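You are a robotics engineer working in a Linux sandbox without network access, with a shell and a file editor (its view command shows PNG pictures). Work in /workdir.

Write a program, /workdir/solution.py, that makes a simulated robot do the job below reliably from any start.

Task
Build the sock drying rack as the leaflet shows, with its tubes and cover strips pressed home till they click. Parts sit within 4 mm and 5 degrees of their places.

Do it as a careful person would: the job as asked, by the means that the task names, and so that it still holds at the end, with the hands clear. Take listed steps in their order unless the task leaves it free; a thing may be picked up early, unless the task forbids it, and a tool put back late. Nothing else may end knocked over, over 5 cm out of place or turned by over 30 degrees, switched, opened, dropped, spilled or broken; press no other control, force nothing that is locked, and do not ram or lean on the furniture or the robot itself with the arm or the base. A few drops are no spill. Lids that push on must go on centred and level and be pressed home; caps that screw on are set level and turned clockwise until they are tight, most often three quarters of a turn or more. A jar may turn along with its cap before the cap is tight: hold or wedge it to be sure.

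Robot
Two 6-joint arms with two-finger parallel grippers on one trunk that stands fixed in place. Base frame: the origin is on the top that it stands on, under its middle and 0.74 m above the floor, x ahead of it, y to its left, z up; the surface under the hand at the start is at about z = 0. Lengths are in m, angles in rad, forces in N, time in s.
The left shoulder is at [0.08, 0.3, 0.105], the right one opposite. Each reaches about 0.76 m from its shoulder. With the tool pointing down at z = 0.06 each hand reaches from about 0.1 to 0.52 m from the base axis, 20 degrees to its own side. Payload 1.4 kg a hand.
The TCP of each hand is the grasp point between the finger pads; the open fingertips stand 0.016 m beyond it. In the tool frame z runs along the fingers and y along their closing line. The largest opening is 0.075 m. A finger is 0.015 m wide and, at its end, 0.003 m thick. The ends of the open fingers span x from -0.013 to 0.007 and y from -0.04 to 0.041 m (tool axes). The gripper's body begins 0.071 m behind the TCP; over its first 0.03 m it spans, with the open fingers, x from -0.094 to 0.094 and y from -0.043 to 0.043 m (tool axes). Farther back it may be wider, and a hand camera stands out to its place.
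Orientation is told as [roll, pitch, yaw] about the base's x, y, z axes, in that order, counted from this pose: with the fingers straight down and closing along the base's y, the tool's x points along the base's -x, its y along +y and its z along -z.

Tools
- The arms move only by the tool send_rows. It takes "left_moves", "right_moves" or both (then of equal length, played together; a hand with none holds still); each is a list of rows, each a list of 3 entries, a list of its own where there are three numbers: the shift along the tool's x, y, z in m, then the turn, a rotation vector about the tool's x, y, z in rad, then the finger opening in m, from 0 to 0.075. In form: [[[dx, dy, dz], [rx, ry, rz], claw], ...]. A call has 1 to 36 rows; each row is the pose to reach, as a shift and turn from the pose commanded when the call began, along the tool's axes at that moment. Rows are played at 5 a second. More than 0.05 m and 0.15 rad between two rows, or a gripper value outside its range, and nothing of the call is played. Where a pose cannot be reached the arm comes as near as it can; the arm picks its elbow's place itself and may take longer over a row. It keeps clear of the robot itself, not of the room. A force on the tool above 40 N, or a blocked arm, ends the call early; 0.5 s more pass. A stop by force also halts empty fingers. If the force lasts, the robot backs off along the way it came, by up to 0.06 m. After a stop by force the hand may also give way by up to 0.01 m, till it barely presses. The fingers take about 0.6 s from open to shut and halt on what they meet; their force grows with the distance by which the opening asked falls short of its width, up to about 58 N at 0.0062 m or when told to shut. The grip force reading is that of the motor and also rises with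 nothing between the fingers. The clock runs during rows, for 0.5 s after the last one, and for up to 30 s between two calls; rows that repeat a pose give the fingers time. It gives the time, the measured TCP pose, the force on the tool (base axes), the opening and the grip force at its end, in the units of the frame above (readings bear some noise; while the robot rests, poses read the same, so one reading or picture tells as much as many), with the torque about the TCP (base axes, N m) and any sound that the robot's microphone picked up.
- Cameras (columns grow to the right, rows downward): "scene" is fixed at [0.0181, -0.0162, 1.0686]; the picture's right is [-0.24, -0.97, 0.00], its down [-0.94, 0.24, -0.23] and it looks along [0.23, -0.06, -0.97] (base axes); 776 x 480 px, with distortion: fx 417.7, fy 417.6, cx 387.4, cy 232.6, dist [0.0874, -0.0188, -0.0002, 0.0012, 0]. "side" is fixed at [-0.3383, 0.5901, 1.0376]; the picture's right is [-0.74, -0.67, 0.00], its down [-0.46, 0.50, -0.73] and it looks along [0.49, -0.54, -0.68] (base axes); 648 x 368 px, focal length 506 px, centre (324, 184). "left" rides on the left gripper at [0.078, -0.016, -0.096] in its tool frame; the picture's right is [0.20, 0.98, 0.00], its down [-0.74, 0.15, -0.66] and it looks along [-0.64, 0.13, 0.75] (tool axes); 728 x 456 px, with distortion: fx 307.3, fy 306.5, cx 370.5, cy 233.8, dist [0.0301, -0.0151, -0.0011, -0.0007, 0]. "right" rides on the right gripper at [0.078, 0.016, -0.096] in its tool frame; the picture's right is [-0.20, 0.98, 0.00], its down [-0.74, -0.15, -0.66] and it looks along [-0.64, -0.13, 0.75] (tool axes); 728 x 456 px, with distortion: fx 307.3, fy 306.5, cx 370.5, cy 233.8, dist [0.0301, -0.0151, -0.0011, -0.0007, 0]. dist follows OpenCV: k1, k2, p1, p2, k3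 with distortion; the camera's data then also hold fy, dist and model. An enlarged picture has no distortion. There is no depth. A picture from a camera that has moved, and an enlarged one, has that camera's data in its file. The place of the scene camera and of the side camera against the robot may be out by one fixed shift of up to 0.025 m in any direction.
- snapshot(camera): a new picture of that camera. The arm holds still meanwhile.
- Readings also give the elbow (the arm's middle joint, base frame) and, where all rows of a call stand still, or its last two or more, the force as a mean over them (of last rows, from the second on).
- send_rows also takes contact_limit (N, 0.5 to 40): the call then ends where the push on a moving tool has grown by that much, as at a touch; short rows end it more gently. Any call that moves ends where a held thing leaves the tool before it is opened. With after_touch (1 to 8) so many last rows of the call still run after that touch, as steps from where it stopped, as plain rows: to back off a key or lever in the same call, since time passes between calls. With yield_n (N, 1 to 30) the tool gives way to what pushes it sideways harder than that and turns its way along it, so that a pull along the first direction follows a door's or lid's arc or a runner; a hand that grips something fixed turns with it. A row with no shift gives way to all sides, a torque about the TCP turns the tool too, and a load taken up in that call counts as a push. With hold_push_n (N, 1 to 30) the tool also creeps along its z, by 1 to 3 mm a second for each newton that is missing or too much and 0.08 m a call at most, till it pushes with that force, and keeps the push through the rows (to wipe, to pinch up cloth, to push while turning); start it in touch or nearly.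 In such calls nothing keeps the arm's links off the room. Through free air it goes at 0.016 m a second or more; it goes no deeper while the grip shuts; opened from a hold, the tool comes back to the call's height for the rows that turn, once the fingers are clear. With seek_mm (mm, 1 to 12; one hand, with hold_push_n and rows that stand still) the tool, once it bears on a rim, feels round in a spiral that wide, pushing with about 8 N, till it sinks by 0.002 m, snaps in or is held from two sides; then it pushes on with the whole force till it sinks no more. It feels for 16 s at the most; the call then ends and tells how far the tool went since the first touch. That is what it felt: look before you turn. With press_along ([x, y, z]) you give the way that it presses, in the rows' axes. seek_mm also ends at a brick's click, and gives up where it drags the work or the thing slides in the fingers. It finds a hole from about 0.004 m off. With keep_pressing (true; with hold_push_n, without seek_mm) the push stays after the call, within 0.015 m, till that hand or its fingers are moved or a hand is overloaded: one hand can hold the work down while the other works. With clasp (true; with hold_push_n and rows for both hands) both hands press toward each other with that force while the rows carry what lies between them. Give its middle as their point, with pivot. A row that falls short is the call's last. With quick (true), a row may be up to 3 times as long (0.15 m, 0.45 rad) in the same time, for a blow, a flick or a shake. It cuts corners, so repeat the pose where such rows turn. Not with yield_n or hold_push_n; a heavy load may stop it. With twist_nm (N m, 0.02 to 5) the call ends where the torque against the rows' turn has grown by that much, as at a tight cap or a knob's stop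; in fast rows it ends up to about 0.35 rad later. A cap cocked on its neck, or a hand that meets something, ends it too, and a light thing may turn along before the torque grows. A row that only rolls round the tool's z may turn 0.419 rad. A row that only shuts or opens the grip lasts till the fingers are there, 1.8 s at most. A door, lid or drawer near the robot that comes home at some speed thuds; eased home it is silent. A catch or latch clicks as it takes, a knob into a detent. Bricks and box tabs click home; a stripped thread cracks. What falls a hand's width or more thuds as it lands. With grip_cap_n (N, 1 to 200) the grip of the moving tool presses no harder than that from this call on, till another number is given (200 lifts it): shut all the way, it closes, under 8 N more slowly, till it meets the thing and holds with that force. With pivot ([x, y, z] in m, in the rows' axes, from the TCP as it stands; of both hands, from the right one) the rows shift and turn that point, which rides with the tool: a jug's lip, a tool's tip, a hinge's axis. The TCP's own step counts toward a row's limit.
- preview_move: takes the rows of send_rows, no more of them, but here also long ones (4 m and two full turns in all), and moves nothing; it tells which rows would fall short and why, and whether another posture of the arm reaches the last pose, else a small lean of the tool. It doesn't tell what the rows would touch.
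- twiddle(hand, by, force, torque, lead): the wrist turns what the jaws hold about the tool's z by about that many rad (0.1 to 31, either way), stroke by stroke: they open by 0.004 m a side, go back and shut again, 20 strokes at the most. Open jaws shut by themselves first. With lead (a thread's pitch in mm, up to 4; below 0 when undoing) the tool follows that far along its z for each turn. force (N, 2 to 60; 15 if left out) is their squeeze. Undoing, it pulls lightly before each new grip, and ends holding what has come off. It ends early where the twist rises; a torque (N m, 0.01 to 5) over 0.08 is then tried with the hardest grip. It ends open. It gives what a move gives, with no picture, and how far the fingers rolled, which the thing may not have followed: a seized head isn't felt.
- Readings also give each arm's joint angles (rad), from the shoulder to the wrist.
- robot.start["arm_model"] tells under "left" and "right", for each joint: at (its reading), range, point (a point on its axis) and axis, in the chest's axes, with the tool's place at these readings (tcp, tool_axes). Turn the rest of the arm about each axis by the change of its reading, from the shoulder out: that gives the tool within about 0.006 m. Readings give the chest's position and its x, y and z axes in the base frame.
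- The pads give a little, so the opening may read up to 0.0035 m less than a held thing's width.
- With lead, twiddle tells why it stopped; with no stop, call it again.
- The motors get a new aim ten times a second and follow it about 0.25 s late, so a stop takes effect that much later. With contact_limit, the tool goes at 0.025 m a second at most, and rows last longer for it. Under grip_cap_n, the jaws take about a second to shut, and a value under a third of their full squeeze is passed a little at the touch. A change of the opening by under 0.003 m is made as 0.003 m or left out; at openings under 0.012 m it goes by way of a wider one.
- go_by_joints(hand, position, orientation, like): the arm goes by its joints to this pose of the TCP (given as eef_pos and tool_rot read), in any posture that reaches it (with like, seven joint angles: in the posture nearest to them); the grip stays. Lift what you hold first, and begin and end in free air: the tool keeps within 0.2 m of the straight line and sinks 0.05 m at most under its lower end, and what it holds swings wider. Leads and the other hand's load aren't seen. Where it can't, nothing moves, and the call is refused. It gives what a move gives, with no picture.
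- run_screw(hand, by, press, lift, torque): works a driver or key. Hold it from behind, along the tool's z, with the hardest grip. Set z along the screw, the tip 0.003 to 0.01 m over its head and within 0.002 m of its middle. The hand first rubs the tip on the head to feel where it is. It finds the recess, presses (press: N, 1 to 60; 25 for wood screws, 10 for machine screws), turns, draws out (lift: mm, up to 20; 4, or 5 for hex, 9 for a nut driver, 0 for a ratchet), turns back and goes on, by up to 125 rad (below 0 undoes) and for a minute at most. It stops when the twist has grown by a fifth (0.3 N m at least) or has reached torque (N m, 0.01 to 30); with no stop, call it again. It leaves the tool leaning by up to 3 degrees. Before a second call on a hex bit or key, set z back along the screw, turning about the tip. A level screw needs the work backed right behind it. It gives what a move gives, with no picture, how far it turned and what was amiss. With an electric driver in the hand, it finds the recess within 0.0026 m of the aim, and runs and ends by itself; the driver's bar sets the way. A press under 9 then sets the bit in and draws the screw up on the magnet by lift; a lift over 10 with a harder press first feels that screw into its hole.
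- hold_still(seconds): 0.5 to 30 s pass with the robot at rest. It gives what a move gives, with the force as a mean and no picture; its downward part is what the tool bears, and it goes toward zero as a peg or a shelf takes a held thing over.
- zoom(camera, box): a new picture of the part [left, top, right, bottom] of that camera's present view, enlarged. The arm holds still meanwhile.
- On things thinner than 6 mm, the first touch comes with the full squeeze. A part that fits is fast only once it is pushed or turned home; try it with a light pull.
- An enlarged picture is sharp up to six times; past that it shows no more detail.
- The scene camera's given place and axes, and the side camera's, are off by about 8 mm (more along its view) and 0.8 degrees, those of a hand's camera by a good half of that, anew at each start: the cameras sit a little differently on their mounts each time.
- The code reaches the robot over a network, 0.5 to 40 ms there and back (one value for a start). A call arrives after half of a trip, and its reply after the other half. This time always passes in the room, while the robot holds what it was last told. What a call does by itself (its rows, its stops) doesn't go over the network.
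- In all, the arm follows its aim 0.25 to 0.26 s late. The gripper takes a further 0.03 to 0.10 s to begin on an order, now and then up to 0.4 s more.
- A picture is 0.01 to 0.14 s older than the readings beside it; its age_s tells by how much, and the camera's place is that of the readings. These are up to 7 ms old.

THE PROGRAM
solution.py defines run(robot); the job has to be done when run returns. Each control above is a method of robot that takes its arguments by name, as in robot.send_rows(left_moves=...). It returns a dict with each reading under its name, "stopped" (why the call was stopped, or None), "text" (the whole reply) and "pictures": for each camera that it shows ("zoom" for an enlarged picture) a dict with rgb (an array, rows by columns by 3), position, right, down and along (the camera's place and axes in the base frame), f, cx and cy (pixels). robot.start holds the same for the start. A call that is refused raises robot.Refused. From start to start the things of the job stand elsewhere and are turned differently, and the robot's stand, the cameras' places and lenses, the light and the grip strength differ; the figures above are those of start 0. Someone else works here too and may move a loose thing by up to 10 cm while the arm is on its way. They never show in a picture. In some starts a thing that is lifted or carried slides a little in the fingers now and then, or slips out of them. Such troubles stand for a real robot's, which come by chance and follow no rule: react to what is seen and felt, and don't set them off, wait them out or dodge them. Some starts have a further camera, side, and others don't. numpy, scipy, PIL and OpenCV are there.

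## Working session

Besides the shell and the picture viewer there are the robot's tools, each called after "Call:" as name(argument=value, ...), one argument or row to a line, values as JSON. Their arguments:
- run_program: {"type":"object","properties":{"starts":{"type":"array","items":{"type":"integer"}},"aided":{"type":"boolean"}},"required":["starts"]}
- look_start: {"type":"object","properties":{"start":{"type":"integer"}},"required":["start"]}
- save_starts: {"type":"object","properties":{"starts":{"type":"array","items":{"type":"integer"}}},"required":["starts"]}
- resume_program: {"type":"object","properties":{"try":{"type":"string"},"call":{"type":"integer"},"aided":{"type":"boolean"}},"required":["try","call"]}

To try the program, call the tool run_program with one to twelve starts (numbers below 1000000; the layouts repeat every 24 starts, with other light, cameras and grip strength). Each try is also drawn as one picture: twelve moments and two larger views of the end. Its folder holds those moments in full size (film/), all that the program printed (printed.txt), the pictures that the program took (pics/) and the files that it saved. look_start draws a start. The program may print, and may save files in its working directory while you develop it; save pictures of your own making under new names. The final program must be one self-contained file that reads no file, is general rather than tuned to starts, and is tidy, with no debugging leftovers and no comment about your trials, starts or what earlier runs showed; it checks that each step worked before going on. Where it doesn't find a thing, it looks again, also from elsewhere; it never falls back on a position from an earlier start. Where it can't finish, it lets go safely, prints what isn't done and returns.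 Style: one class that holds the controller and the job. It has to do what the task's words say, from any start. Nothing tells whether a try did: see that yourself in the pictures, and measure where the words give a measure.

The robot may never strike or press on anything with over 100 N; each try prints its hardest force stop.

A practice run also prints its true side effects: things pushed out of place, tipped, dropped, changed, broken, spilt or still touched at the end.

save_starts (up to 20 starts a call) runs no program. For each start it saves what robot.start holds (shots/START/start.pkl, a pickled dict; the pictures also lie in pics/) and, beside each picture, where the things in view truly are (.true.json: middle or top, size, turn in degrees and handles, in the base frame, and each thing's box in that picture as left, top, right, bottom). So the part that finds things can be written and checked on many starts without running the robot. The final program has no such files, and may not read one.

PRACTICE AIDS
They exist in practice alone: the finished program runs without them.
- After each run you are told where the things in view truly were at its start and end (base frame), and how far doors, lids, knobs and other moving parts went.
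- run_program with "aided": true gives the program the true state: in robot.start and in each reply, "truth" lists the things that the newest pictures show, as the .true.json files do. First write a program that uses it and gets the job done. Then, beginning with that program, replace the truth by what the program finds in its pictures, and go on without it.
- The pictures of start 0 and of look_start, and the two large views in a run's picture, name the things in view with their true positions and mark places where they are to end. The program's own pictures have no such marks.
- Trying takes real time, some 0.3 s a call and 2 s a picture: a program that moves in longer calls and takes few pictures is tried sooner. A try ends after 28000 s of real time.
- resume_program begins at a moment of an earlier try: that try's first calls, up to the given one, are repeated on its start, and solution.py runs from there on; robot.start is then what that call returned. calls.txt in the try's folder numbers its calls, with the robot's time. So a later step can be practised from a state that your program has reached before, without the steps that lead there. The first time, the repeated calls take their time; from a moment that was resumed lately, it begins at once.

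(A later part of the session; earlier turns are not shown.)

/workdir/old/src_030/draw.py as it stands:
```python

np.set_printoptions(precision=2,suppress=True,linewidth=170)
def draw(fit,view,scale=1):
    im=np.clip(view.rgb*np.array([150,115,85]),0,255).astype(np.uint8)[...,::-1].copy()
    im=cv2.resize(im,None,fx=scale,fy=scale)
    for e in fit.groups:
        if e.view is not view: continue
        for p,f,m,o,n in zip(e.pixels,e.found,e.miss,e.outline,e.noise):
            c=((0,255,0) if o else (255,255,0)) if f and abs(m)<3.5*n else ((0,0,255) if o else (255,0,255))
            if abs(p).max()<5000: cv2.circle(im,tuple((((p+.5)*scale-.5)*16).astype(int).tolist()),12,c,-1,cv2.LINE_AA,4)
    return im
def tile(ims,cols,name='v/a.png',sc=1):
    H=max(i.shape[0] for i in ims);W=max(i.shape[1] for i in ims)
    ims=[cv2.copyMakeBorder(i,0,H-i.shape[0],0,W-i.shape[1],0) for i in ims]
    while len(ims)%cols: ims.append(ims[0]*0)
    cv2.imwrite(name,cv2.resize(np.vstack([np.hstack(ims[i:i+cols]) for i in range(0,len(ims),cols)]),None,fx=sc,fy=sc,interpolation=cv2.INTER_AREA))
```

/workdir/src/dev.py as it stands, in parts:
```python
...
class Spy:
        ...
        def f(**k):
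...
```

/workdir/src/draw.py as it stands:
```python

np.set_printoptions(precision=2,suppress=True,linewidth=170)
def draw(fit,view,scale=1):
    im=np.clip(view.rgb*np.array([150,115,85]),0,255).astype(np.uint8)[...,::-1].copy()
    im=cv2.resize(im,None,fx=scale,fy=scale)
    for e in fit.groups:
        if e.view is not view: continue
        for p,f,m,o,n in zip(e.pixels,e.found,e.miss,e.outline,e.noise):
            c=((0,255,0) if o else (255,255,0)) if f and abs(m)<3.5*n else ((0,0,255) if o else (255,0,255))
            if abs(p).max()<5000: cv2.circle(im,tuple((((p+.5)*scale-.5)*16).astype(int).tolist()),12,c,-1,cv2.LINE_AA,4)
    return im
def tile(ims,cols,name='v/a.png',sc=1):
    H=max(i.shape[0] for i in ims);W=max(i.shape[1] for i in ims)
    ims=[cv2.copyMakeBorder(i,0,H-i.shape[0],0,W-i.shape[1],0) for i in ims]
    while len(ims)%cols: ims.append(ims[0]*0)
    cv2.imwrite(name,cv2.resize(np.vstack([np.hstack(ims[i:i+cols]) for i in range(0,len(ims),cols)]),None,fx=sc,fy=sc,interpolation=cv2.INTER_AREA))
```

```bash
cd /workdir && cat src/plan.py; cat t30.py
```

```text
# ---------------------------------------------------------------- planning

def chain(*beads):
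    """Spheres (x, y, z, radius); between two given ones comes the count of steps from one to the next."""
    steps = [np.linspace(a, b, count + 1)[1:] for a, count, b in zip(beads[::2], beads[1::2], beads[2::2])]
    return np.vstack([beads[0], *steps])


def bar_grasps(height, offsets):
    """Tool poses across a lying bar, and how awkward each is."""
    offset, tilt = (grid.ravel() for grid in np.meshgrid(offsets, np.radians(np.arange(-30, 46, 7.5))))
    poses = shifted(np.outer(offset, EX) + height * UP) @ turned(1, -tilt) @ TOOL_DOWN
    return poses, ((offset - 0.01) / 0.06) ** 2 + (tilt / 0.7) ** 2


def side_grasps(middle, height, offsets):
    """The same across a bar that lies on its side, facing either end."""
    poses, awkward = bar_grasps(height, offsets)
    return shifted(middle * UP) @ turned(0, np.pi / 2) @ either_way(2, poses), np.tile(awkward, 2)


def tube_grasps(heights, tilts, short=0.0):
    """Tool poses on a standing tube, with the TCP so much short of its axis, and how awkward each is."""
    height, tilt = (grid.ravel() for grid in np.meshgrid(heights, np.radians(tilts)))
    poses = shifted(np.outer(height, UP) - np.outer(short * np.sign(tilt), EX)) @ turned(1, -tilt) @ TOOL_DOWN
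    return poses, ((height - 0.085) / 0.06) ** 2 + ((np.abs(tilt) - 0.6) / 0.5) ** 2


def with_makeshifts(usual, makeshifts):
    """Adds grasps that are meant for a part which has fallen."""
    return np.concatenate([usual[0], makeshifts[0]]), np.r_[usual[1], makeshifts[1] + 25]


def fingertip_poses():
    """Tool poses that put the lowest corner of the shut fingertips on a spot."""
    tilt, roll = (np.radians(grid.ravel()) for grid in np.meshgrid(np.arange(5, 56, 5), np.arange(-135, 181, 45)))
    corners = np.outer(0.0015 + 0.004 * np.cos(roll), EX) + 0.0145 * UP
    return turned(1, -tilt) @ TOOL_DOWN @ turned(2, roll) @ shifted(-corners), (tilt / 0.6) ** 2 + (roll / 3) ** 2


def either_way(axis, turns):
    """The given turns of a part, each also with its ends swapped about that axis."""
    return np.concatenate([turns, turned(axis, np.pi) @ turns])


def handling(widths, opening, depth, grasps, alike, beads, ends, leeway=(0,)):
    """How a kind of part is handled: `widths` are the gaps of a grip along its y and its z, `depth` is how far it
    goes into its seat, `alike` are the turns that leave it looking the same, and `leeway` the steps by which
    the hand may be askew where reach is short."""
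    return SimpleNamespace(widths=widths, opening=opening, depth=depth, grasps=grasps[0], awkward=grasps[1],
                           alike=alike, beads=np.vstack(beads), ends=np.array(ends, float), leeway=np.array(leeway))


SPINS = np.radians(np.arange(0, 360, 12))
LEEWAY = range(-4, 5)
ALONG_BAR = np.linspace(-0.08, 0.08, 9)
TUBE_GRASPS = with_makeshifts(tube_grasps((0.085, 0.1, 0.12, 0.14), np.arange(15, 70, 9)),
                              tube_grasps((0.09, 0.115, 0.14), (-90, -75, -60, -47, 60, 70, 80, 90), 0.0085))
RAIL_GRASPS = with_makeshifts(bar_grasps(0.033, ALONG_BAR), side_grasps(0.028, 0.007, (-0.034, 0, 0.034)))
ROD_GRASPS = with_makeshifts(bar_grasps(0.006, (-0.085, -0.06, -0.03, 0, 0.03, 0.06, 0.085)),
                             bar_grasps(0.0095, (-0.085, -0.04, 0, 0.04, 0.085)))
STRIP_GRASPS = with_makeshifts(bar_grasps(0.0175, ALONG_BAR), side_grasps(STRIP_TOP / 2, 0.0175, ALONG_BAR[::2]))
HANDLING = {
    "tube": handling((0.016, 0.016), 0.046, 0.028, TUBE_GRASPS, either_way(0, turned(2, SPINS)),
                     [chain((0, 0, 0.008, TUBE_R), 9, (0, 0, 0.152, TUBE_R))], [(0, 0, 0), (0, 0, 0.06)]),
    "rail": handling((0.02, 0.022), 0.042, 0.017, RAIL_GRASPS, either_way(2, [np.eye(4)]),
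                     [chain((-0.1, 0, 0.029, 0.012), 12, (0.1, 0, 0.029, 0.012)),
                      chain((-SOCKET_Y, 0, 0.012, 0.014), 1, (SOCKET_Y, 0, 0.012, 0.014))],
                     [(-SOCKET_Y, 0, 0), (SOCKET_Y, 0, 0)], LEEWAY),
    "rod": handling((0.01, 0.01), 0.028, 0.012, ROD_GRASPS, either_way(2, turned(0, SPINS)),
                    [chain((-0.126, 0, 0, 0.006), 18, (0.126, 0, 0, 0.006))], [(-SOCKET_X, 0, 0), (SOCKET_X, 0, 0)]),
    "strip": handling((0.02, 0.01), 0.042, 0.008, STRIP_GRASPS, either_way(2, [np.eye(4)]),
                      [chain((-0.103, y, 0.005, 0.005), 12, (0.103, y, 0.005, 0.005)) for y in (-0.005, 0.005)],
                      [(-PEG_X, 0, 0), (PEG_X, 0, 0)], LEEWAY)}
HANDLING["tube"].alike[len(SPINS):, 2, 3] = TUBE_LENGTH
HANDLING["spot"] = handling((0, 0), 0, 0.006, fingertip_poses(), turned(2, SPINS), [(0, 0, 0.005, 0)], [(0, 0, 0)])
HOVER = 0.008  # gap under a part while it is lined up with its seat
LEAST_OUTREACH = 0.045
SLANTS = (0, 0.07, 0.14, 0.21, 0.28)
PRESSES = (14, 22, 28, 34)  # N, tried in turn till a part clicks

LINK_BEADS = {1: chain((0, 0, 0.19, 0.038), 2, (0, 0, 0.27, 0.045)),
              2: chain((-0.03, 0, 0.02, 0.07), 1, (-0.06, 0, 0.1, 0.04), 3, (-0.06, 0, 0.245, 0.045)),
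              3: chain((-0.02, 0, 0.07, 0.06))}
PALM_BEADS = np.vstack([chain((-0.05, 0, -0.18, 0.045), 2, (-0.05, 0, -0.11, 0.042))]
                       + [chain((-0.084, y, -0.076, 0.016), 3, (-0.004, y, -0.076, 0.016)) for y in (-0.032, 0, 0.032)])
FINGER_BEADS = chain((-0.002, 0, -0.05, 0.0105), 4, (0.004, 0, -0.014, 0.0035), 4, (0.005, 0, 0.013, 0.002), 1,
                     (-0.003, 0, 0.013, 0.002), 4, (-0.025, 0, -0.016, 0.003), 3, (-0.045, 0, -0.043, 0.008), 3,
                     (-0.088, 0, -0.059, 0.009))


def arm_beads(arm, q, gap, load=None):
    """Centres and radii of spheres that fill an arm in the postures q; `load` holds more, in the tool's frame."""
    fingers = [FINGER_BEADS + np.outer(gap / 2 + FINGER_BEADS[:, 3], (0, side, 0, 0)) for side in (-1, 1)]
    eye = arm.camera.local[:3, 3]
    camera = chain((0, eye[1], -0.116, 0.013), 2, (0.05, eye[1], -0.116, 0.013), 1, (*(eye + (0.009, 0, -0.011)), 0.03))
    sets = [*LINK_BEADS.items(), (6, np.vstack([PALM_BEADS, camera, *fingers]))] + ([] if load is None else [(6, load)])
    frames = true_frames(arm.hand, arm.errors, q)
    centres = [beads[..., :3] @ frames[:, link, :3, :3].transpose(0, 2, 1) + frames[:, link, None, :3, 3]
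               for link, beads in sets]
    radii = [beads.reshape(-1, *beads.shape[-2:])[0, :, 3] for _, beads in sets]
    return np.float32(np.concatenate(centres, 1)), np.float32(np.concatenate(radii))


def load_beads(kind, grasps):
    """The spheres of a held part in the tool's frame."""
    beads = HANDLING[kind].beads
    placed = np.c_[beads[:, :3], np.ones(len(beads))] @ np.swapaxes(inv(grasps), -1, -2)
    placed[..., 3] = beads[:, 3]
    return placed


def obstacles_of(things, other_arm=None):
    """The rounded boxes that an arm has to keep clear of."""
    boxes = [(where(thing) @ shifted(row[:3]), row[3:]) for thing in things for row in thing.shape.bulk]
    if other_arm:
        centres, radii = arm_beads(other_arm, other_arm.q[None], 0)
        boxes += [(shifted(centre), (0, 0, 0, r + 0.035)) for centre, r in zip(centres[0], radii) if r > 0.02]
        boxes += [(where(other_arm.tool) @ shifted((-0.04, 0, -0.04)), (0.05, 0.05, 0.05, 0.02))]
    frames, sizes = np.float32(inv([T for T, _ in boxes])), np.float32([size for _, size in boxes])
    return SimpleNamespace(turns=frames[:, :3, :3].transpose(1, 2, 0).copy(), shifts=frames[:, :3, 3].T,
                           halves=sizes[:, :3].T, radii=sizes[:, 3])


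def distance_to(obstacles, centres, radii):
    """The least distance from each row of spheres to the obstacles."""
    nearest = []
    for points in np.array_split(centres.reshape(-1, 3), 1 + centres.size // 6000):
        squares = sum(np.maximum(np.abs(points @ turn + shift) - half, 0) ** 2
                      for turn, shift, half in zip(obstacles.turns, obstacles.shifts, obstacles.halves))
        nearest.append((np.sqrt(squares) - obstacles.radii).min(1))
    return (np.concatenate(nearest).reshape(centres.shape[:2]) - radii).min(1)


def rest_on(part, bearers, eye):
    """Raises and tilts a fallen part along the line of sight, just enough for it to lie on what is under it."""
    beads = load_beads(part.kind, inv(where(part)))
    close = np.linalg.norm(np.diff(beads, axis=0), axis=1) < 0.02
    beads = np.vstack([beads, *np.linspace(beads[:-1][close], beads[1:][close], 4)])
    middle = beads[:, :3].mean(0)
    sight = unit(eye - middle)
    lift, tilt = (grid.ravel() for grid in np.meshgrid(np.arange(0, 0.06, 0.002), np.arange(-14, 15) * 0.025))
    moves = np.c_[np.outer(lift, sight), np.outer(tilt, unit(np.cross(sight, beads[1, :3] - beads[0, :3])))]
    moves = shifted(middle) @ untwist(moves) @ shifted(-middle)
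    centres = np.array([apply(move, beads[:, :3]) for move in moves])
    sunk = distance_to(obstacles_of(bearers), centres, beads[:, 3]) < -0.004
    best = np.argmin(sunk + lift + 0.05 * np.abs(tilt))
    part.local = shifted(0.003 * UP * bool(lift[best] or tilt[best])) @ moves[best] @ part.local


def surroundings(things, other_arm):
    """The obstacles for an arm, and those of them that are no part of the robot."""
    obstacles = obstacles_of(things, other_arm)
    obstacles.outer = obstacles_of([thing for thing in things if thing.kind != "body"])
    return obstacles


def clearance(arm, q, gap, load, obstacles):
    """The least distance, in each posture, to the obstacles and from the hand to the upper arm.
    Near the shoulder the arm strays little, so a distance there counts threefold."""
    shoulder = true_frames(arm.hand, arm.errors, q)[:, None, 1, :3]
    root = shoulder[..., 3] + np.linspace(0.05, 0.17, 6)[:, None] * shoulder[..., 2]
    centres, radii = arm_beads(arm, q, gap, load)
    upper, hand = slice(len(LINK_BEADS[1])), slice(sum(map(len, LINK_BEADS.values())), None)
    own = np.linalg.norm(centres[:, hand, None] - centres[:, None, upper], axis=3) - radii[hand, None] - radii[upper]
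    return np.min([distance_to(obstacles, centres, radii), own.min((1, 2)),
                   3 * distance_to(obstacles.outer, root, 0.035)], 0)


GUARDED = obstacles_of([make_thing("guard", np.eye(4))])


def guard_clearance(arm, q):
    """How far postures are from those that the robot refuses as too near to its own body."""
    beads = np.array([(-0.037, 0, -0.075, 0.08), (0.085, arm.camera.local[1, 3], -0.111, 0.03),
                      (-0.002, -0.039, -0.008, 0.032), (-0.002, 0.039, -0.008, 0.032)])
    frames = shifted(ARM_FOOT[arm.hand]) @ link_frames(q)
    centres = beads[:, :3] @ frames[:, 6, :3, :3].transpose(0, 2, 1) + frames[:, 6, None, :3, 3]
    upper_arm = np.linspace(frames[:, 1, :3, 3], frames[:, 2, :3, 3], 9, axis=1)
    own = np.linalg.norm(centres[:, None] - upper_arm[:, :, None], axis=3) - beads[:, 3] - 0.03
    return np.minimum(distance_to(GUARDED, centres, beads[:, 3]), own.min((1, 2)))


def outreach(q):
    """How far the wrist stands out from the arm's upright axis; near it, the arm's yaw is ill defined."""
    wrist = link_frames(q)[..., 4, :, 3]
    return wrist[..., 0] * np.cos(q[..., 0]) + wrist[..., 1] * np.sin(q[..., 0])


def posture(arm, T):
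    return motor_angles(arm.hand, arm.errors, T @ inv(arm.bias))


def easy_posture(arm, T, pivot=(0, 0, 0)):
    """Postures that bring the tool to T, swung outward about a point of it as far as the wrist's limit demands."""
    out = T[..., :3, 3] - T[..., :3, :3] @ TCP_OFFSET - ARM_FOOT[arm.hand]
    yaw, T = np.arctan2(out[..., 1], out[..., 0]), T @ shifted(pivot)
    for _ in range(9):
        q = posture(arm, T @ inv(shifted(pivot)))
        excess = np.nan_to_num(np.maximum(q[..., 3] - Q_HIGH[3], (Q_LOW[2] - q[..., 2]) / 3) + 0.04, nan=0.15)
        if np.all(excess < 0.002):
            break
        swing = turned(2, yaw) @ turned(1, -0.8 * np.clip(excess, 0, 0.25)) @ turned(2, -yaw)
        T[..., :3, :3] = (swing @ T)[..., :3, :3]
    return q


def stations(kind, T):
    """Where the tool passes when it takes or sets down a part at T: empty, there, hovering, and clear above."""
    depth = HANDLING[kind].depth
    lean = T[..., 2:3, 1]
    between_fingers = unit(UP - lean * T[..., :3, 1] - lean ** 2 * T[..., :3, 2])
    away = T @ shifted((0, 0, -0.055)) if kind == "tube" else shifted(0.045 * between_fingers) @ T
    return away, T, shifted((depth + HOVER) * UP) @ T, shifted((depth + 0.035) * UP) @ T


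def press_offset(arm, q, point, force, slant=0.0):
    """By how much the motors' aim has to lead the posture q for the tool to press down at a point.
    With a slant, that share of the force goes outward, away from the arm's foot."""
    outward = turned(2, q[..., 0])[..., :3, 0]
    push = force * (slant * outward - UP)[..., None, :]
    return joint_torques(true_frames(arm.hand, arm.errors, q), point, push) * (1 / STIFFNESS + ERROR_MEAN[6:12])


def press_costs(arm, q):
    """For each slant: how hard it is to press from the postures q; inf where the robot would not take such an aim."""
    tips, costs = true_frames(arm.hand, arm.errors, q)[:, 6, :3, 3], []
    for slant in SLANTS:
        aim = q + press_offset(arm, q, tips, PRESSES[-2], slant)
        taken = (headroom(aim) > 0) & (outreach(aim) > 0.7 * LEAST_OUTREACH) & (guard_clearance(arm, aim) > 0.008)
        costs.append(np.where(taken, (np.abs(aim - q)[:, 3:].max(1) / 0.35) ** 2 + 15 * slant, np.inf))
    return np.array(costs)


def visit_costs(arm, kind, poses, grasps, obstacles, seating):
    """How hard it is to take or seat a part at poses, given in rows with one for each grasp; inf if impossible."""
    T = (poses @ grasps).reshape(-1, 4, 4)
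    costs = np.full(len(T), np.inf)
    able = np.flatnonzero(headroom(joint_angles(inv(shifted(ARM_FOOT[arm.hand])) @ T)) > -0.1)
    away, at, hover, above = stations(kind, T[able])
    q = np.array([easy_posture(arm, away), posture(arm, at), posture(arm, hover), easy_posture(arm, above)])
    room = headroom(q[1:3]).min(0)
    good = (room > 0.04) & (headroom(q).min(0) > 0.01) & (outreach(q).min(0) > LEAST_OUTREACH)
    able, q, room = able[good], q[:, good], room[good]
    if len(able):
        how, load = HANDLING[kind], load_beads(kind, grasps[able % len(grasps)])
        space = np.min([clearance(arm, q[0], how.opening, None, obstacles) - 0.006,
                        clearance(arm, q[1], how.opening, None, obstacles),
                        clearance(arm, q[3], how.widths[0], load, obstacles) - 0.006], 0)
        stretch = 2 * ramp(q[2, :, 2], 1.0, 0.4) + ramp(np.abs(q[1, :, 4]), 0.7, 1.3) + ramp(outreach(q[1]), 0.13, 0.04)
        guard = np.min([guard_clearance(arm, postures) for postures in q], 0)
        effort = (3 * ramp(space, 0.012, 0) ** 3 + 2 * ramp(room, 0.2, 0.04) ** 2 + 2 * stretch ** 2
                  + 16 * ramp(guard, 0.035, -0.005) ** 2 + (space < 0.0005) * (50 - 5000 * space))
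        costs[able] = np.where((space > -0.0018) & (guard > -0.005), effort, np.inf)
        if seating and kind in ("tube", "spot"):
            costs[able] += np.minimum(press_costs(arm, q[1]).min(0), np.inf if kind == "spot" else 8)
    return costs.reshape(len(poses), -1)


def best_visits(arm, kind, pose, grasps, obstacles, seating=False):
    """For each grasp: the least cost of a visit to a part at that pose, and the turn of the part that gives it.
    Where reach is short, a bar is seated leaning over, or taken askew so that the fingers swing it round."""
    how = HANDLING[kind]
    if seating:
        askew = turned(0, np.outer(0.07 * how.leeway, np.ones(len(grasps))))
    else:
        askew = shifted(grasps[:, :3, 3]) @ turned(2, 0.17 * how.leeway)[:, None] @ shifted(-grasps[:, :3, 3])
    turns = (how.alike[:, None, None] @ askew).reshape(-1, *grasps.shape)
    steps = np.tile(np.abs(how.leeway), len(how.alike))[:, None]
    costs = visit_costs(arm, kind, pose @ turns, grasps, obstacles, seating) + 2 * (steps > 0) + 0.6 * steps ** 2
    return costs.min(0), turns[costs.argmin(0), np.arange(len(grasps))]


LEVERS = np.array([0.4, 0.4, 0.35, 0.25, 0.2, 0.12])  # m that the hand moves per rad of each joint


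def span(a, b):
    return np.linalg.norm((b - a) * LEVERS, axis=-1)


def find_route(start, goal, space_at, rng):
    """Postures from start to goal with free straight moves between them (two random trees), or None."""
    ends = np.array([start, goal])
    least = space_at(ends)
    least = np.minimum(0.7 * least, least - 0.002)

    def free(a, b):
        q = np.linspace(a, b, 2 + int(span(a, b) / 0.012))
        return np.all(space_at(q) >= np.minimum((least + 0.12 * span(ends, q[:, None])).min(1), 0.035))

    trees = [[[start]], [[goal]]]
    route = [start, goal] if free(start, goal) else None
    for attempt in range(1500):
        if route:
            return shorten(route, free, rng)
        side = attempt % 2
        aim = start + rng.uniform() * (goal - start) + rng.normal((0, -0.25, -0.25, 0, 0, 0), 0.25 + attempt / 1500)
        branch = min(trees[side], key=lambda path: span(path[-1], aim))
        step = (aim - branch[-1]) * min(1, rng.uniform(0.03, 0.25) / span(branch[-1], aim))
        node = np.clip(branch[-1] + step, Q_LOW + 0.05, Q_HIGH - 0.05)
        if free(branch[-1], node):
            trees[side].append(branch + [node])
            other = min(trees[1 - side], key=lambda path: span(path[-1], node))
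            if free(node, other[-1]):
                route = (branch + [node] + other[::-1])[::-1 if side else 1]
    return None


def shorten(route, free, rng):
    for _ in range(12):
        i, j = np.sort(rng.integers(len(route), size=2))
        if j > i + 1 and free(route[i], route[j]):
            route = route[:i + 1] + route[j:]
    return route


def paced(a, b, step=0.04):
    """Postures for the rows from a to b, easing in and out, with the tool moving by at most `step` a row."""
    if headroom(b) < -0.2:
        raise RuntimeError("a pose is out of reach")
    for count in range(1, 400):
        share = (1 - np.cos(np.linspace(0, np.pi, count + 1))) / 4 + np.linspace(0, 0.5, count + 1)
        q = a + share[:, None] * (b - a)
        tool = link_frames(q)[:, 6]
        moves = np.linalg.norm(twist(inv(tool[:-1]) @ tool[1:]).reshape(-1, 2, 3), axis=2)
        if np.all(moves < (step, 3.1 * step)) and np.abs(np.diff(q, axis=0)).max() < 4 * step:
            break
    return list(q[1:])
# t30.py RUN START [CALL] : why a stray part can't be taken
from lib import *
b=state(*map(int,sys.argv[1:]));p=[t for t in b.kit if t.astray and not t.seat][0];how=HANDLING[p.kind]
beads=load_beads(p.kind,inv(where(p))[None])
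print(p.kind,'near',[(t.kind,round(float(d)*1000)) for t in b.things+[b.body] if t is not p for d in distance_to(obstacles_of([t]),beads[...,:3],beads[...,3]) if d<.03])
take=b.efforts(p,p);give=np.min([b.efforts(p,s) for s in b.free_seats(p.kind)],0);m=how.awkward>24
print('take',np.isfinite(take[:,m]).sum(1),np.isfinite(take[:,~m]).sum(1),'give',np.isfinite(give[:,m]).sum(1),'both',np.isfinite(take+give).sum(1))
b.things=[p];print('take alone',np.isfinite(b.efforts(p,p)).sum(1))
```

```bash
cd /workdir && ./brief.sh 30 | sed -E 's/[0-9]+:[lr]-(tube\*|rail|rod)\. //g' | cut -c1-900
```

```text
030_start600 233:r-rail <241 DROP rail [ 405.5 -480.3   44.6]> <243 the rail has slipped out of the fingers > <244 LOSE rail [ 405.  -479.8   45.7]> 336:r-rail <340 the rail is no longer where it was > 655:r-strip <662 DROP strip [ 275.5 -468.6   47.5]> <664 the strip has slipped out of the fingers > <665 LOSE strip [ 275.2 -467.    49.6]> 681:r-strip. P* 753:r-strip <758 the strip is no longer where it was > 763:r-strip. P*
030_start601 274:l-rail <285 DROP rail [299.8 -97.9  41.1]> <287 the rail has slipped out of the fingers > <288 LOSE rail [300.4 -98.5  47.3]> 595:l-strip <600 the strip is no longer where it was > <606 LOSE strip [80.4 35.1  5. ]> 613:l-strip <625 DROP strip [350.   44.1 272.8]> <626 heard: thud> <627 the strip has slipped out of the fingers > <628 LOSE strip [348.8  44.6 275.6]> 643:l-strip. <694 LOSE strip [249.1  12.1  19.4]> P* 721:l-strip. P*
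030_start602 237:r-rail <244 DROP rail [ 358.7 -344.5   74.5]> <246 the rail has slipped out of the fingers > <247 LOSE rail [ 358.2 -344.3   76.3]> 276:r-rail <276 wide 62> <286 LOSE rail [ 305.9 -345.8   12.5]> <286 the fingers missed the rail > 315:r-rail <315 wide 58> <325 LOSE rail [ 300.4 -345.5   12.5]> <325 the fingers missed the rail > 354:r-rail <354 wide 58> <364 LOSE rail [ 296.5 -345.8   12.7]> <364 the fingers missed the rail > 393:r-rail <393 wide 58>. 767:r-strip. P* 824:r-strip <836 DROP strip [  81.5 -125.9   47.7]> <838 the strip has slipped out of the fingers > <839 LOSE strip [  81.  -127.4   48.9]> 862:r-strip. P*
030_start603 271:r-rail <279 DROP rail [ 415.7 -460.5   55.8]> <281 the rail has slipped out of the fingers > <282 LOSE rail [ 415.1 -460.3   58. ]> 470:l-rod nw. 501:l-rod nw. 533:l-rod nw. 567:r-strip. P* 621:r-strip <631 DROP strip [ 306.6 -443.7   31.5]> <633 the strip has slipped out of the fingers > <634 LOSE strip [ 306.2 -443.2   34. ]> 649:r-strip. P*
030_start604 244:r-rail <253 DROP rail [ 398.9 -199.6   48.7]> <255 the rail has slipped out of the fingers > <256 LOSE rail [ 399.  -200.2   51.6]> 286:r-rail <299 stopped in row 7 (right hand): the held thing left the tool; the comma> <300 LOSE rail [ 339.4 -237.9   74.8]> 664:r-strip <675 DROP strip [ 242.4 -268.6   32.6]> <677 the strip has slipped out of the fingers > <678 LOSE strip [ 241.1 -268.2   34.2]> 691:r-strip. P* 755:l-strip. P*
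030_start605 215:r-rail <220 the rail is no longer where it was > <228 LOSE rail [ 442.3 -177.    23.5]> 237:r-rail <247 heard: thud> <248 stopped in row 5 (right hand): the held thing left the tool; the comma> <249 LOSE rail [ 407.5 -256.   288.5]> 270:r-rail <278 DROP rail [ 351.  -518.9   72.8]> <280 the rail has slipped out of the fingers > <281 LOSE rail [ 350.1 -518.2   76.7]> 337:l-rail <337 the place is out of reach > 339:l-rail <339 the place is out of reach > 341:l-rail <341 the place is out of reach > 343:l-rail <343 the place is out of reach > 345:l-rail <345 the place is out of reach > 347:l-rail <347 the place is out of reach >
030_start606 <64 LOSE rail [ 304.6 -485.4   23.5]> 280:r-rail <289 DROP rail [ 347.1 -339.5  202.9]> <290 heard: thud> <291 the rail has slipped out of the fingers > <292 LOSE rail [ 347.9 -339.5  205. ]> 420:l-rod nw. 689:r-strip. P* 742:r-strip <755 DROP strip [ 184.1 -216.    74.3]> <757 the strip has slipped out of the fingers > <758 LOSE strip [ 181.5 -218.3   76. ]> 777:r-strip. P*
030_start607 279:r-rail <283 the rail is no longer where it was > <290 LOSE rail [ 445.2 -406.4   23.5]> 304:r-rail <314 DROP rail [ 524.9 -210.9  240.7]> <315 heard: thud> <316 the rail has slipped out of the fingers > <317 LOSE rail [ 525.4 -213.1  241.3]> 627:r-strip. P* 695:l-strip <705 DROP strip [390.9  81.3 348.5]> <707 the strip has slipped out of the fingers > <708 LOSE strip [390.   80.7 345.8]> 726:l-strip <731 the strip is no longer where it was > 738:l-strip <738 the place is out of reach > 740:l-strip <740 the place is out of reach > 742:l-strip <742 the place is out of reach > 744:l-strip <744 the place is out of reach > 746:l-strip <746 the place is out of reach > 748:l-strip <748 the place is out of reach >
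030_start608 241:r-rail <250 DROP rail [341.7 -33.3 240.5]> <251 heard: thud> <252 the rail has slipped out of the fingers > <253 LOSE rail [342.5 -33.8 243.7]> 289:l-rail <301 LOSE rail [332.2 -40.4  12.6]> <301 the fingers missed the rail > 336:l-rail M <392 a pose is out of reach > <403 LOSE base [320.6 129.1  17. ]> laid 770:l-strip <776 the strip is no longer where it was > 783:r-strip <792 DROP strip [ 312.8 -185.3   99.3]> <794 the strip has slipped out of the fingers > <795 LOSE strip [ 312.4 -185.2   99.5]> 807:r-strip. P* 868:l-strip. P*
030_start609 272:r-rail <281 DROP rail [ 403.6 -245.3  106.5]> <283 the rail has slipped out of the fingers > <284 LOSE rail [ 402.1 -246.2  108.4]> 313:r-rail <346 the right wrist leant on something, up to 6 N>. 594:r-strip <606 DROP strip [ 322.1 -239.3  228.6]> <607 heard: thud> <608 the strip has slipped out of the fingers > <609 LOSE strip [ 319.6 -237.7  229.2]> 622:r-strip. P* 678:r-strip. P*
030_start610 225:r-rail <236 DROP rail [ 146.7 -604.7  191. ]> <238 the rail has slipped out of the fingers > <239 LOSE rail [ 146.9 -604.7  194.8]> 607:r-strip <618 stopped in row 6 (right hand): the held thing left the tool; the comma> <619 LOSE strip [ 119.  -626.4   48.3]> 633:r-strip. P* 693:r-strip <702 DROP strip [ 246.2 -675.6  119.1]> <704 the strip has slipped out of the fingers > <705 LOSE strip [ 247.3 -678.2  123.3]> 720:r-strip. P*
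030_start611 283:r-rail <283 wide 58> <295 DROP rail [ 405.8 -342.4  376.4]> <296 heard: thud, thud> <297 the rail has slipped out of the fingers > <298 LOSE rail [ 406.  -342.6  372.5]> 354:l-rail <354 the place is out of reach > 356:l-rail <356 the place is out of reach > 358:l-rail <358 the place is out of reach > 360:l-rail <360 the place is out of reach > 362:l-rail <362 the place is out of reach > 364:l-rail <364 the place is out of reach > 366:l-rail <366 the place is out of reach >
```

```bash
cd /workdir && cat lib.py; for s in 605 611 607; do python3 t30.py 30 $s; done; cat exp/drop.py
```

```text
import os;os.environ['OPENBLAS_NUM_THREADS']='1'
import pickle,sys,time,json,os
PARTS=[f for f in ('kin','shapes','vision','plan','main') if os.path.exists(f'/workdir/src/{f}.py')]
for _f in PARTS: exec(compile(open(f'/workdir/src/{_f}.py').read(),f'/workdir/src/{_f}.py','exec'))
exec(open('/workdir/src/draw.py').read())
def load(s): return pickle.load(open(f'/workdir/shots/{s}/start.pkl','rb'))
def state(run,s,call=None):
    d=f'/workdir/runs/{run:03d}_start{s}/st';calls=sorted(int(f[:-4]) for f in os.listdir(d))
    c=max(k for k in calls if call is None or k<=call);b=RackBuilder.__new__(RackBuilder);vars(b).update(pickle.load(open(f'{d}/{c}.pkl','rb')));b.call=c;return b
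SERIALS=itertools.count(5000)
def lk(run,s,call):
    d=f'/workdir/runs/{run:03d}_start{s}';b=RackBuilder.__new__(RackBuilder);vars(b).update(pickle.load(open(f'{d}/lk/{call}.pkl','rb')))
    pic=dict(zip(sorted(int(f[:-4]) for f in os.listdir(d+'/rp')),sorted((f for f in os.listdir(d+'/pics') if f.endswith('png') and not f.startswith('000')),key=lambda f:int(f.split('_')[0]))))
    class R:
        n=call;Refused=KeyError;truth=[]
        def shot(r,name):
            r.n+=1;_,k,p,t=pickle.load(open(f'{d}/rp/{r.n}.pkl','rb'));r.truth=r.truth+(t or [])
            return dict(text='',pictures={name:dict(p,rgb=cv2.imread(f'{d}/pics/{pic[r.n]}')[...,::-1])})
        def snapshot(r,camera): return r.shot(camera)
        def zoom(r,camera,box): return r.shot('zoom')
    for t in b.kit: t.shape=SHAPES[t.kind]
    b.robot=R();return b
def looks(run,s): return sorted(int(f[:-4]) for f in os.listdir(f'/workdir/runs/{run:03d}_start{s}/lk'))
def pics(run,s):
    d=f'/workdir/runs/{run:03d}_start{s}';out={}
    for n,f in zip(sorted(int(f[:-4]) for f in os.listdir(d+'/rp')),sorted((f for f in os.listdir(d+'/pics') if f.endswith('png') and not f.startswith('000')),key=lambda f:int(f.split('_')[0]))):
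        k,a,p,t=pickle.load(open(f'{d}/rp/{n}.pkl','rb'));out[n]=SimpleNamespace(call=k,camera=a['camera'],p=p,truth=t,file=f'{d}/pics/{f}')
    return out
def pic(x): return dict(x.p,rgb=cv2.imread(x.file)[...,::-1])
def around(run,s,call):
    P=pics(run,s);S=[n for n,x in P.items() if x.call=='snapshot' and x.camera=='scene'];return P[max(n for n in S if n<call)],P[min(n for n in S if n>call)]
rail near [('holder', 30), ('leaflet', -2)]
take [0 0] [0 0] give [43 19] both [0 0]
take alone [0 5]
rail near [('leaflet', -2)]
take [0 0] [0 0] give [20 45] both [0 0]
take alone [10 66]
strip near [('base', 4), ('rest', 13), ('leaflet', -5)]
take [0 0] [0 0] give [0 0] both [0 0]
take alone [99 26]
# dev only: lets go of parts on purpose, to practise the recovery
_S=int(re.search(r'start(\d+)',os.getcwd())[1]);_R=np.random.default_rng(_S)
PLAN={'tube':[[2],[],[3],[]][_S%4],'rail':[[],[1],[],[2]][_S%4],'rod':[[3],[5],[1],[6]][_S%4],'strip':[[1],[2],[2],[1]][_S%4]}
DEV.seen={};DEV.due=None
if _S//100!=5: PLAN={k:[] for k in PLAN}
if _S//100==6: PLAN={'tube':[],'rod':[],'rail':[1+_S%2],'strip':[1+_S//2%2]}
def _note(s,r,a,p,g):
    L=DEV.seen.setdefault(p.kind,[])
    if p.serial not in L:
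        L.append(p.serial)
        if len(L) in PLAN[p.kind]: DEV.due=_R.choice(['glide','glide','travel'] if _S<600 else ['glide','travel','travel'])
wrap('take_hold',_note)
_play=RackBuilder.play
def _dropping(s,a,ps,opening=None):
    if a.load and DEV.due==sys._getframe(1).f_code.co_name:
        DEV.due=None;ps=list(ps)[:max(1,int(len(ps)*_R.uniform(*((.5,1) if _S<600 or sys._getframe(1).f_code.co_name=='glide' else (.1,.9)))))];_play(s,a,ps);say('!! DROP',a.load.kind,mid(a.load)*1000)
        _play(s,a,[ps[-1]]*3,HANDLING[a.load.kind].widths[0]+.012);return _play(s,a,[ps[-1]]*3,0)
    return _play(s,a,ps,opening)
RackBuilder.play=_dropping
```

```bash
cd /workdir && cat src/shapes.py
```

```text
# ---------------------------------------------------------------- shapes of the parts

SOCKET_X, SOCKET_Y, SOCKET_TOP, TRAY_FLOOR = 0.112, 0.076, 0.0333, 0.006
TUBE_R, TUBE_LENGTH = 0.008, 0.16
HALF_BAR, HALF_WIDTH, PEG_X, STRIP_TOP = 0.1075, 0.010, 0.0991, 0.0098
RAIL_UNDER, RAIL_NOTCH, RAIL_TOP, PEG_TOP = 0.0168, 0.0278, 0.039, 0.046
ROD_R, HALF_ROD = 0.005, 0.1312
RAIL_LEVEL = TRAY_FLOOR + TUBE_LENGTH - 0.016
NOTCHES = (np.arange(6) - 2.5) * 0.034
HOLDER_SLOTS = (np.arange(4) - 1.5) * 0.06
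SOCKETS = list(itertools.product((-SOCKET_X, SOCKET_X), (-SOCKET_Y, SOCKET_Y)))
TEAL, YELLOW, WHITE, WOOD, DARK, GREY, STEEL, UNSEEN, PALE = range(9)


def ring(centre, axis, radius, count):
    """Points of a circle and its tangents there."""
    axis = unit(axis)
    u = unit(np.cross(axis, np.eye(3)[np.argmin(np.abs(axis))]))
    angle = np.arange(count)[:, None] * 2 * np.pi / count
    spokes = np.cos(angle) * u + np.sin(angle) * np.cross(axis, u)
    return np.asarray(centre) + radius * spokes, np.cross(axis, spokes)


def along(a, b, spacing):
    """Evenly spread points between two ends."""
    a, b = np.asarray(a, float), np.asarray(b, float)
    count = max(1, round(np.linalg.norm(b - a) / spacing))
    return a + (np.arange(count)[:, None] + 0.5) / count * (b - a)


def edge(points, tangents, colour, radius=0.0):
    """Edge samples; with a radius they lie on the outline of a cylinder round these points."""
    rows = np.c_[points, np.broadcast_to(tangents, points.shape), np.tile([radius, colour], (len(points), 1))]
    return [("edges", rows)]


def line(a, b, colour, spacing=0.004, radius=0.0):
    return edge(along(a, b, spacing), unit(np.subtract(b, a)), colour, radius)


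def circle(centre, axis, radius, colour, count=16):
    return edge(*ring(centre, axis, radius, count), colour)


def hull(corners, colour=UNSEEN):
    """A convex solid, which hides what is behind it."""
    corners = np.asarray(corners, float)
    centre = (corners.min(0) + corners.max(0)) / 2
    return [("solids", SimpleNamespace(planes=np.unique(ConvexHull(corners).equations.round(6), axis=0),
                                       centre=centre, radius=np.linalg.norm(corners - centre, axis=1).max(),
                                       colour=colour))]


def corners_of(low, high):
    return np.array(list(itertools.product(*zip(low, high))), float)


def box(low, high, colour, spacing):
    corners = corners_of(low, high)
    return sum((line(a, b, colour, spacing) for a, b in itertools.combinations(corners, 2)
                if np.count_nonzero(a != b) == 1), hull(corners, colour))


def cylinder(a, b, radius, colour, spacing=0.004, rims=(0, 1), count=16):
    axis = np.subtract(b, a)
    pieces = hull(np.vstack([ring(end, axis, radius, 14)[0] for end in (a, b)]), colour)
    pieces += line(a, b, colour, spacing, radius) + line(a, b, colour, spacing, -radius)
    return sum((circle((a, b)[end], axis, radius, colour, count) for end in rims), pieces)


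def bulk(low, high, radius=0.0):
    """A box, grown by a radius, that the arms keep clear of."""
    return [("bulk", np.r_[np.add(low, high) / 2, np.abs(np.subtract(high, low)) / 2, radius])]


def make_shape(pieces):
    def every(name):
        return [value for key, value in pieces if key == name]
    return SimpleNamespace(edges=np.vstack(every("edges") + [np.zeros((0, 8))]), solids=every("solids"),
                           bulk=np.reshape(every("bulk"), (-1, 7)))


def base_shape():
    pieces = hull(corners_of((-0.14, -0.105, 0), (0.14, 0.105, TRAY_FLOOR)))
    pieces += bulk((-0.14, -0.105, 0), (0.14, 0.105, TRAY_FLOOR))
    for s in (-1, 1):
        for rim in (((s * 0.136, -0.1, 0), (s * 0.14, 0.1, 0.016)),
                    ((-0.135, s * 0.101, 0), (0.135, s * 0.105, 0.016))):
            pieces += hull(corners_of(*rim)) + bulk(*rim)
    for x, y in SOCKETS:
        pieces += cylinder((x, y, TRAY_FLOOR), (x, y, SOCKET_TOP), 0.014, TEAL, 0.003, count=32)
        pieces += bulk((x - 0.01, y - 0.01, 0), (x + 0.01, y + 0.01, SOCKET_TOP - 0.004), 0.004)
    return make_shape(pieces)


def tube_shape():
    pieces = cylinder((0, 0, 0.0012), (0, 0, TUBE_LENGTH - 0.0012), TUBE_R, STEEL, 0.003, count=32)
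    return make_shape(pieces + bulk((0, 0, 0.006), (0, 0, TUBE_LENGTH - 0.006), TUBE_R))


def rail_shape():
    pieces = hull(corners_of((-HALF_BAR, -HALF_WIDTH, RAIL_UNDER), (HALF_BAR, HALF_WIDTH, RAIL_NOTCH)), TEAL)
    pieces += bulk((-HALF_BAR, -HALF_WIDTH, RAIL_UNDER), (HALF_BAR, HALF_WIDTH, RAIL_TOP))
    outline, bevel, half_notch = [], 0.0018, 0.0056
    for a, b in zip(np.r_[-HALF_BAR, NOTCHES + half_notch], np.r_[NOTCHES - half_notch, HALF_BAR]):
        tooth = [(a, RAIL_NOTCH), (a, RAIL_TOP - bevel), (a + bevel, RAIL_TOP),
                 (b - bevel, RAIL_TOP), (b, RAIL_TOP - bevel), (b, RAIL_NOTCH)]
        pieces += hull([(x, y, z) for x, z in tooth for y in (-HALF_WIDTH, HALF_WIDTH)], TEAL)
        outline += tooth
    outline[0], outline[-1] = (-HALF_BAR, RAIL_UNDER), (HALF_BAR, RAIL_UNDER)
    for (x0, z0), (x1, z1) in zip(outline, outline[1:] + outline[:1]):
        pieces += line((x0, -HALF_WIDTH, z0), (x0, HALF_WIDTH, z0), TEAL, 0.007)
        if np.hypot(x1 - x0, z1 - z0) > 2 * bevel:
            pieces += sum((line((x0, y, z0), (x1, y, z1), TEAL) for y in (-HALF_WIDTH, HALF_WIDTH)), [])
    for s in (-1, 1):
        pieces += cylinder((s * SOCKET_Y, 0, 0), (s * SOCKET_Y, 0, RAIL_UNDER), 0.0135, TEAL, count=24)
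        pieces += bulk((s * SOCKET_Y - 0.012, -0.012, 0), (s * SOCKET_Y + 0.012, 0.012, RAIL_UNDER))
        pieces += cylinder((s * PEG_X, 0, RAIL_TOP), (s * PEG_X, 0, PEG_TOP), 0.0028, TEAL, rims=(1,), count=10)
        pieces += bulk((s * PEG_X, 0, RAIL_TOP), (s * PEG_X, 0, PEG_TOP - 0.002), 0.003)
    return make_shape(pieces)


def rod_shape():
    neck = HALF_ROD - 0.0064
    pieces = cylinder((-neck, 0, 0), (neck, 0, 0), ROD_R, WHITE, 0.008, rims=())
    for s in (-1, 1):
        pieces += cylinder((s * neck, 0, 0), (s * HALF_ROD, 0, 0), 0.0072, WHITE, 0.003)
    return make_shape(pieces + bulk((-neck, 0, 0), (neck, 0, 0), ROD_R))


def strip_shape():
    ends = (-HALF_BAR, -HALF_WIDTH, 0), (HALF_BAR, HALF_WIDTH, STRIP_TOP)
    pieces = box(*ends, YELLOW, 0.003) + bulk(*ends)
    for s in (-1, 1):
        pieces += circle((s * PEG_X, 0, STRIP_TOP), UP, 0.0035, YELLOW)
    return make_shape(pieces)


def holder_shape():
    ends = (-0.115, -0.03, 0), (0.115, 0.03, 0.032)
    return make_shape(box(*ends, WOOD, 0.006) + bulk(*ends))


def rest_shape():
    pieces = bulk((-0.08, -0.1075, 0), (0.08, 0.1075, 0.008))
    return make_shape(sum((bulk((s * 0.055, -0.1075, 0), (s * 0.075, 0.1075, 0.025)) for s in (-1, 1)), pieces))


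def leaflet_shape():
    """The leaflet leans back from its lower edge, which lies along x; its back is toward +y."""
    return make_shape(sum((bulk((-0.22, 0.5 * z, 0), (0.22, 0.2, z + 0.045)) for z in np.arange(0, 0.26, 0.045)), []))


def body_shape():
    """The arms' feet and the camera's pole."""
    pieces = bulk((-0.012, 0, 0), (-0.012, 0, 1.5), 0.035) + bulk((-0.012, 0, 0), (-0.012, 0, 0.02), 0.055)
    pieces += hull(corners_of((-0.03, -0.02, 0), (0.01, 0.02, 0.8)))
    for x, y, z in ARM_FOOT.values():
        pieces += bulk((x, y, 0), (x + 0.005, y, z), 0.05) + bulk((x - 0.038, y - 0.1, 0), (x + 0.038, y + 0.1, 0.02))
    return make_shape(pieces)


def guard_shape():
    """What the robot's own check keeps the hands away from."""
    pieces = bulk((-0.014, 0, 0), (-0.014, 0, 1.5), 0.006) + bulk((-0.033, 0, 0), (-0.033, 0, 0.032), 0.06)
    for _, y, _ in ARM_FOOT.values():
        pieces += bulk((0.036, y, 0.104), (0.036, y, 0.144), 0.044) + bulk((0.053, y, 0), (0.053, y, 0.075), 0.032)
        pieces += bulk((-0.006, y - 0.082, 0), (0.07, y + 0.082, 0.046), 0.015)
    return make_shape(pieces)


def room_shape():
    """The table and the wall behind it."""
    return make_shape(bulk((-2, -2, -1), (2, 2, -0.002)) + bulk((0.76, -2, 0), (1, 2, 2)))


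def finger_shape(side):
    """A finger, in the tool's frame when the hand is shut."""
    outline = np.array([(-43.3, 0.9, -31.7), (-15.5, -0.9, -0.9), (-3.4, -0.9, 12.7), (6.5, -0.8, 13),
                        (7.5, 1.6, 12.9), (7.7, 6.3, -14.1), (8, 20.9, -50)])
    waist = [(8, 0.3, -14), (-27.3, -0.1, -14), (-26, 5, -14), outline[5]]
    root = [(9, 3, -60), (8, 21, -60), (-66, 2.5, -57), (-66, 20, -57), outline[0], outline[6]]
    heel = [(x, y, z) for y in (4, 22) for x, z in ((-48, -36), (-96, -52), (-96, -60), (-48, -60))]
    scale = np.array([1, side, 1]) * 1e-3
    pieces = sum((hull(np.array(part) * scale, DARK) for part in ([*outline[1:5], *waist], waist + root, heel)), [])
    return make_shape(sum((line(a * scale, b * scale, DARK, 0.0025) for a, b in zip(outline, outline[1:])), pieces))


def link_shapes(eye):
    """What hides the view on each link of an arm, and on its tool with the camera at `eye`."""
    extents = {0: [((-0.04, -0.04, -0.105), (0.05, 0.04, 0.04))],
               1: [((-0.035, -0.04, 0), (0.035, 0.04, 0.3))],
               2: [((-0.095, -0.05, -0.04), (0.035, 0.05, 0.08)), ((-0.09, -0.036, 0.08), (-0.03, 0.036, 0.28))],
               3: [((-0.08, -0.036, -0.03), (0.035, 0.036, 0.11))],
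               6: [((-0.096, -0.048, -0.088), (0.008, 0.048, -0.06)), ((-0.092, -0.032, -0.2), (-0.012, 0.032, -0.088)),
                   ((-0.02, eye[1] - 0.008, -0.125), (0.07, eye[1] + 0.008, -0.108)),
                   (eye + (-0.01, -0.016, -0.03), eye + (0.028, 0.016, 0.008))]}
    return {link: make_shape(sum((hull(corners_of(*ends)) for ends in boxes), [])) for link, boxes in extents.items()}


SHAPES = {"base": base_shape(), "tube": tube_shape(), "rail": rail_shape(), "rod": rod_shape(),
          "strip": strip_shape(), "holder": holder_shape(), "rest": rest_shape(), "leaflet": leaflet_shape(),
          "body": body_shape(), "guard": guard_shape(), "room": room_shape()}
SERIALS = itertools.count()


def make_thing(kind, local, parent=None, play=None, shape=None):
    """Something rigid, placed in its parent's frame; `play` tells how far that may be wrong."""
    return SimpleNamespace(serial=next(SERIALS), kind=kind, local=local, parent=parent, play=play,
                           shape=shape or SHAPES.get(kind), seat=None, origin=None, astray=False, clicks=0, failures=0)


def where(thing):
    return thing.local if thing.parent is None else where(thing.parent) @ thing.local


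def put(thing, world_pose, parent, play):
    thing.local = world_pose.copy() if parent is None else inv(where(parent)) @ world_pose
    thing.parent, thing.play = parent, play


def lineage(thing):
    return [thing] + (lineage(thing.parent) if thing.parent else [])


def bounds(thing, margin=0.0):
    rows = thing.shape.bulk
    reach = rows[:, 3:6] + rows[:, 6:] + margin
    return (rows[:, :3] - reach).min(0), (rows[:, :3] + reach).max(0)


def extent(things, margin=0.0):
    """World points that enclose the things."""
    return np.vstack([apply(where(thing), corners_of(*bounds(thing, margin))) for thing in things])


def covers(thing, point):
    """Whether a point lies within a thing's outline, seen along the thing's z."""
    return np.all(np.abs(apply(inv(where(thing)), point))[:2] < bounds(thing, 0.004)[1][:2])


def make_kit():
    """All the things of the job, not yet placed."""
    base, rest, holder = (make_thing(kind, np.eye(4)) for kind in ("base", "rest", "holder"))
    return ([base] + [make_thing(kind, np.eye(4)) for kind in ("rail", "rail", "strip", "strip")] + [rest, holder]
            + [make_thing("rod", shifted((0, y, 0.023)), rest) for y in NOTCHES]
            + [make_thing("tube", shifted((x, 0, 0.005)), holder) for x in HOLDER_SLOTS])


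def make_seats(base):
    """The places of all parts on the base, in the leaflet's order."""
    across = turned(2, np.pi / 2)
    poses = {"tube": [shifted((x, y, TRAY_FLOOR)) for x, y in SOCKETS],
             "rail": [shifted((x, 0, RAIL_LEVEL)) @ across for x in (-SOCKET_X, SOCKET_X)],
             "rod": [shifted((0, y, RAIL_LEVEL + RAIL_NOTCH + ROD_R)) for y in NOTCHES],
             "strip": [shifted((x, 0, RAIL_LEVEL + RAIL_TOP)) @ across for x in (-SOCKET_X, SOCKET_X)]}
    return {kind: [make_thing("seat", pose, base) for pose in poses[kind]] for kind in poses}


def make_arm(hand, start):
    """What is known of an arm: its posture, its calibration and the things that ride on it."""
    eye = inv(read_pose(start, hand)) @ camera_pose(start["pictures"][hand])
    links = {i: make_thing("link", np.eye(4), shape=shape) for i, shape in link_shapes(eye[:3, 3]).items()}
    tool = links[6]
    arm = SimpleNamespace(hand=hand, links=links, tool=tool, camera=make_thing(hand, eye, tool, spread((3, 3, 6), 0.4)),
                          fingers=[make_thing("finger", np.eye(4), tool, shape=finger_shape(side)) for side in (-1, 1)],
                          grip=make_thing("grip", np.eye(4), tool, spread((2, 0.4, 2), (0.8, 2, 0.8))),
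                          errors=ERROR_MEAN, bias=np.eye(4), sightings=[], load=None, held_at=None, lifted=None,
                          failures=0, opening=0.075, sag=0, in_step=True, watching=False)
    read_arm(arm, start)
    arm.command = arm.q
    return arm


def read_arm(arm, reply):
    arm.q = joint_angles(inv(shifted(ARM_FOOT[arm.hand])) @ read_pose(reply, arm.hand))
    arm.gap, arm.readings = reply[arm.hand + "_finger_gap"], list(reply[arm.hand + "_joint angles"])
    frames = true_frames(arm.hand, arm.errors, arm.q)
    for i, link in arm.links.items():
        link.local = frames[i]
    arm.tool.local = frames[6] @ arm.bias
    for side, finger in zip((-1, 1), arm.fingers):
        finger.local = shifted(side * arm.gap / 2 * EY)
```

```bash
cd /workdir && ls runs/030_start611 runs/030_start611/film; python3 - <<'E'
import cv2,glob,numpy as np
ims=[]
for s in (605,611,607):
    fs=sorted(glob.glob(f'runs/030_start{s}/pics/*scene*.png'),key=lambda f:int(f.split('/')[-1].split('_')[0]))
    ims.append(cv2.imread(fs[-1]))
ims.append(np.zeros_like(ims[0]))
cv2.imwrite('v/a.png',np.vstack([np.hstack(ims[:2]),np.hstack(ims[2:])]))
E
```

```text
runs/030_start611:
calls.txt
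film
film.png
fits
joints.txt
lk
log.txt
pics
printed.txt
rp
solution.py
st

runs/030_start611/film:
00_0s.png
01_33s.png
02_65s.png
03_115s.png
04_163s.png
05_226s.png
06_319s.png
07_439s.png
08_548s.png
09_607s.png
10_612s.png
11_616s.png
```

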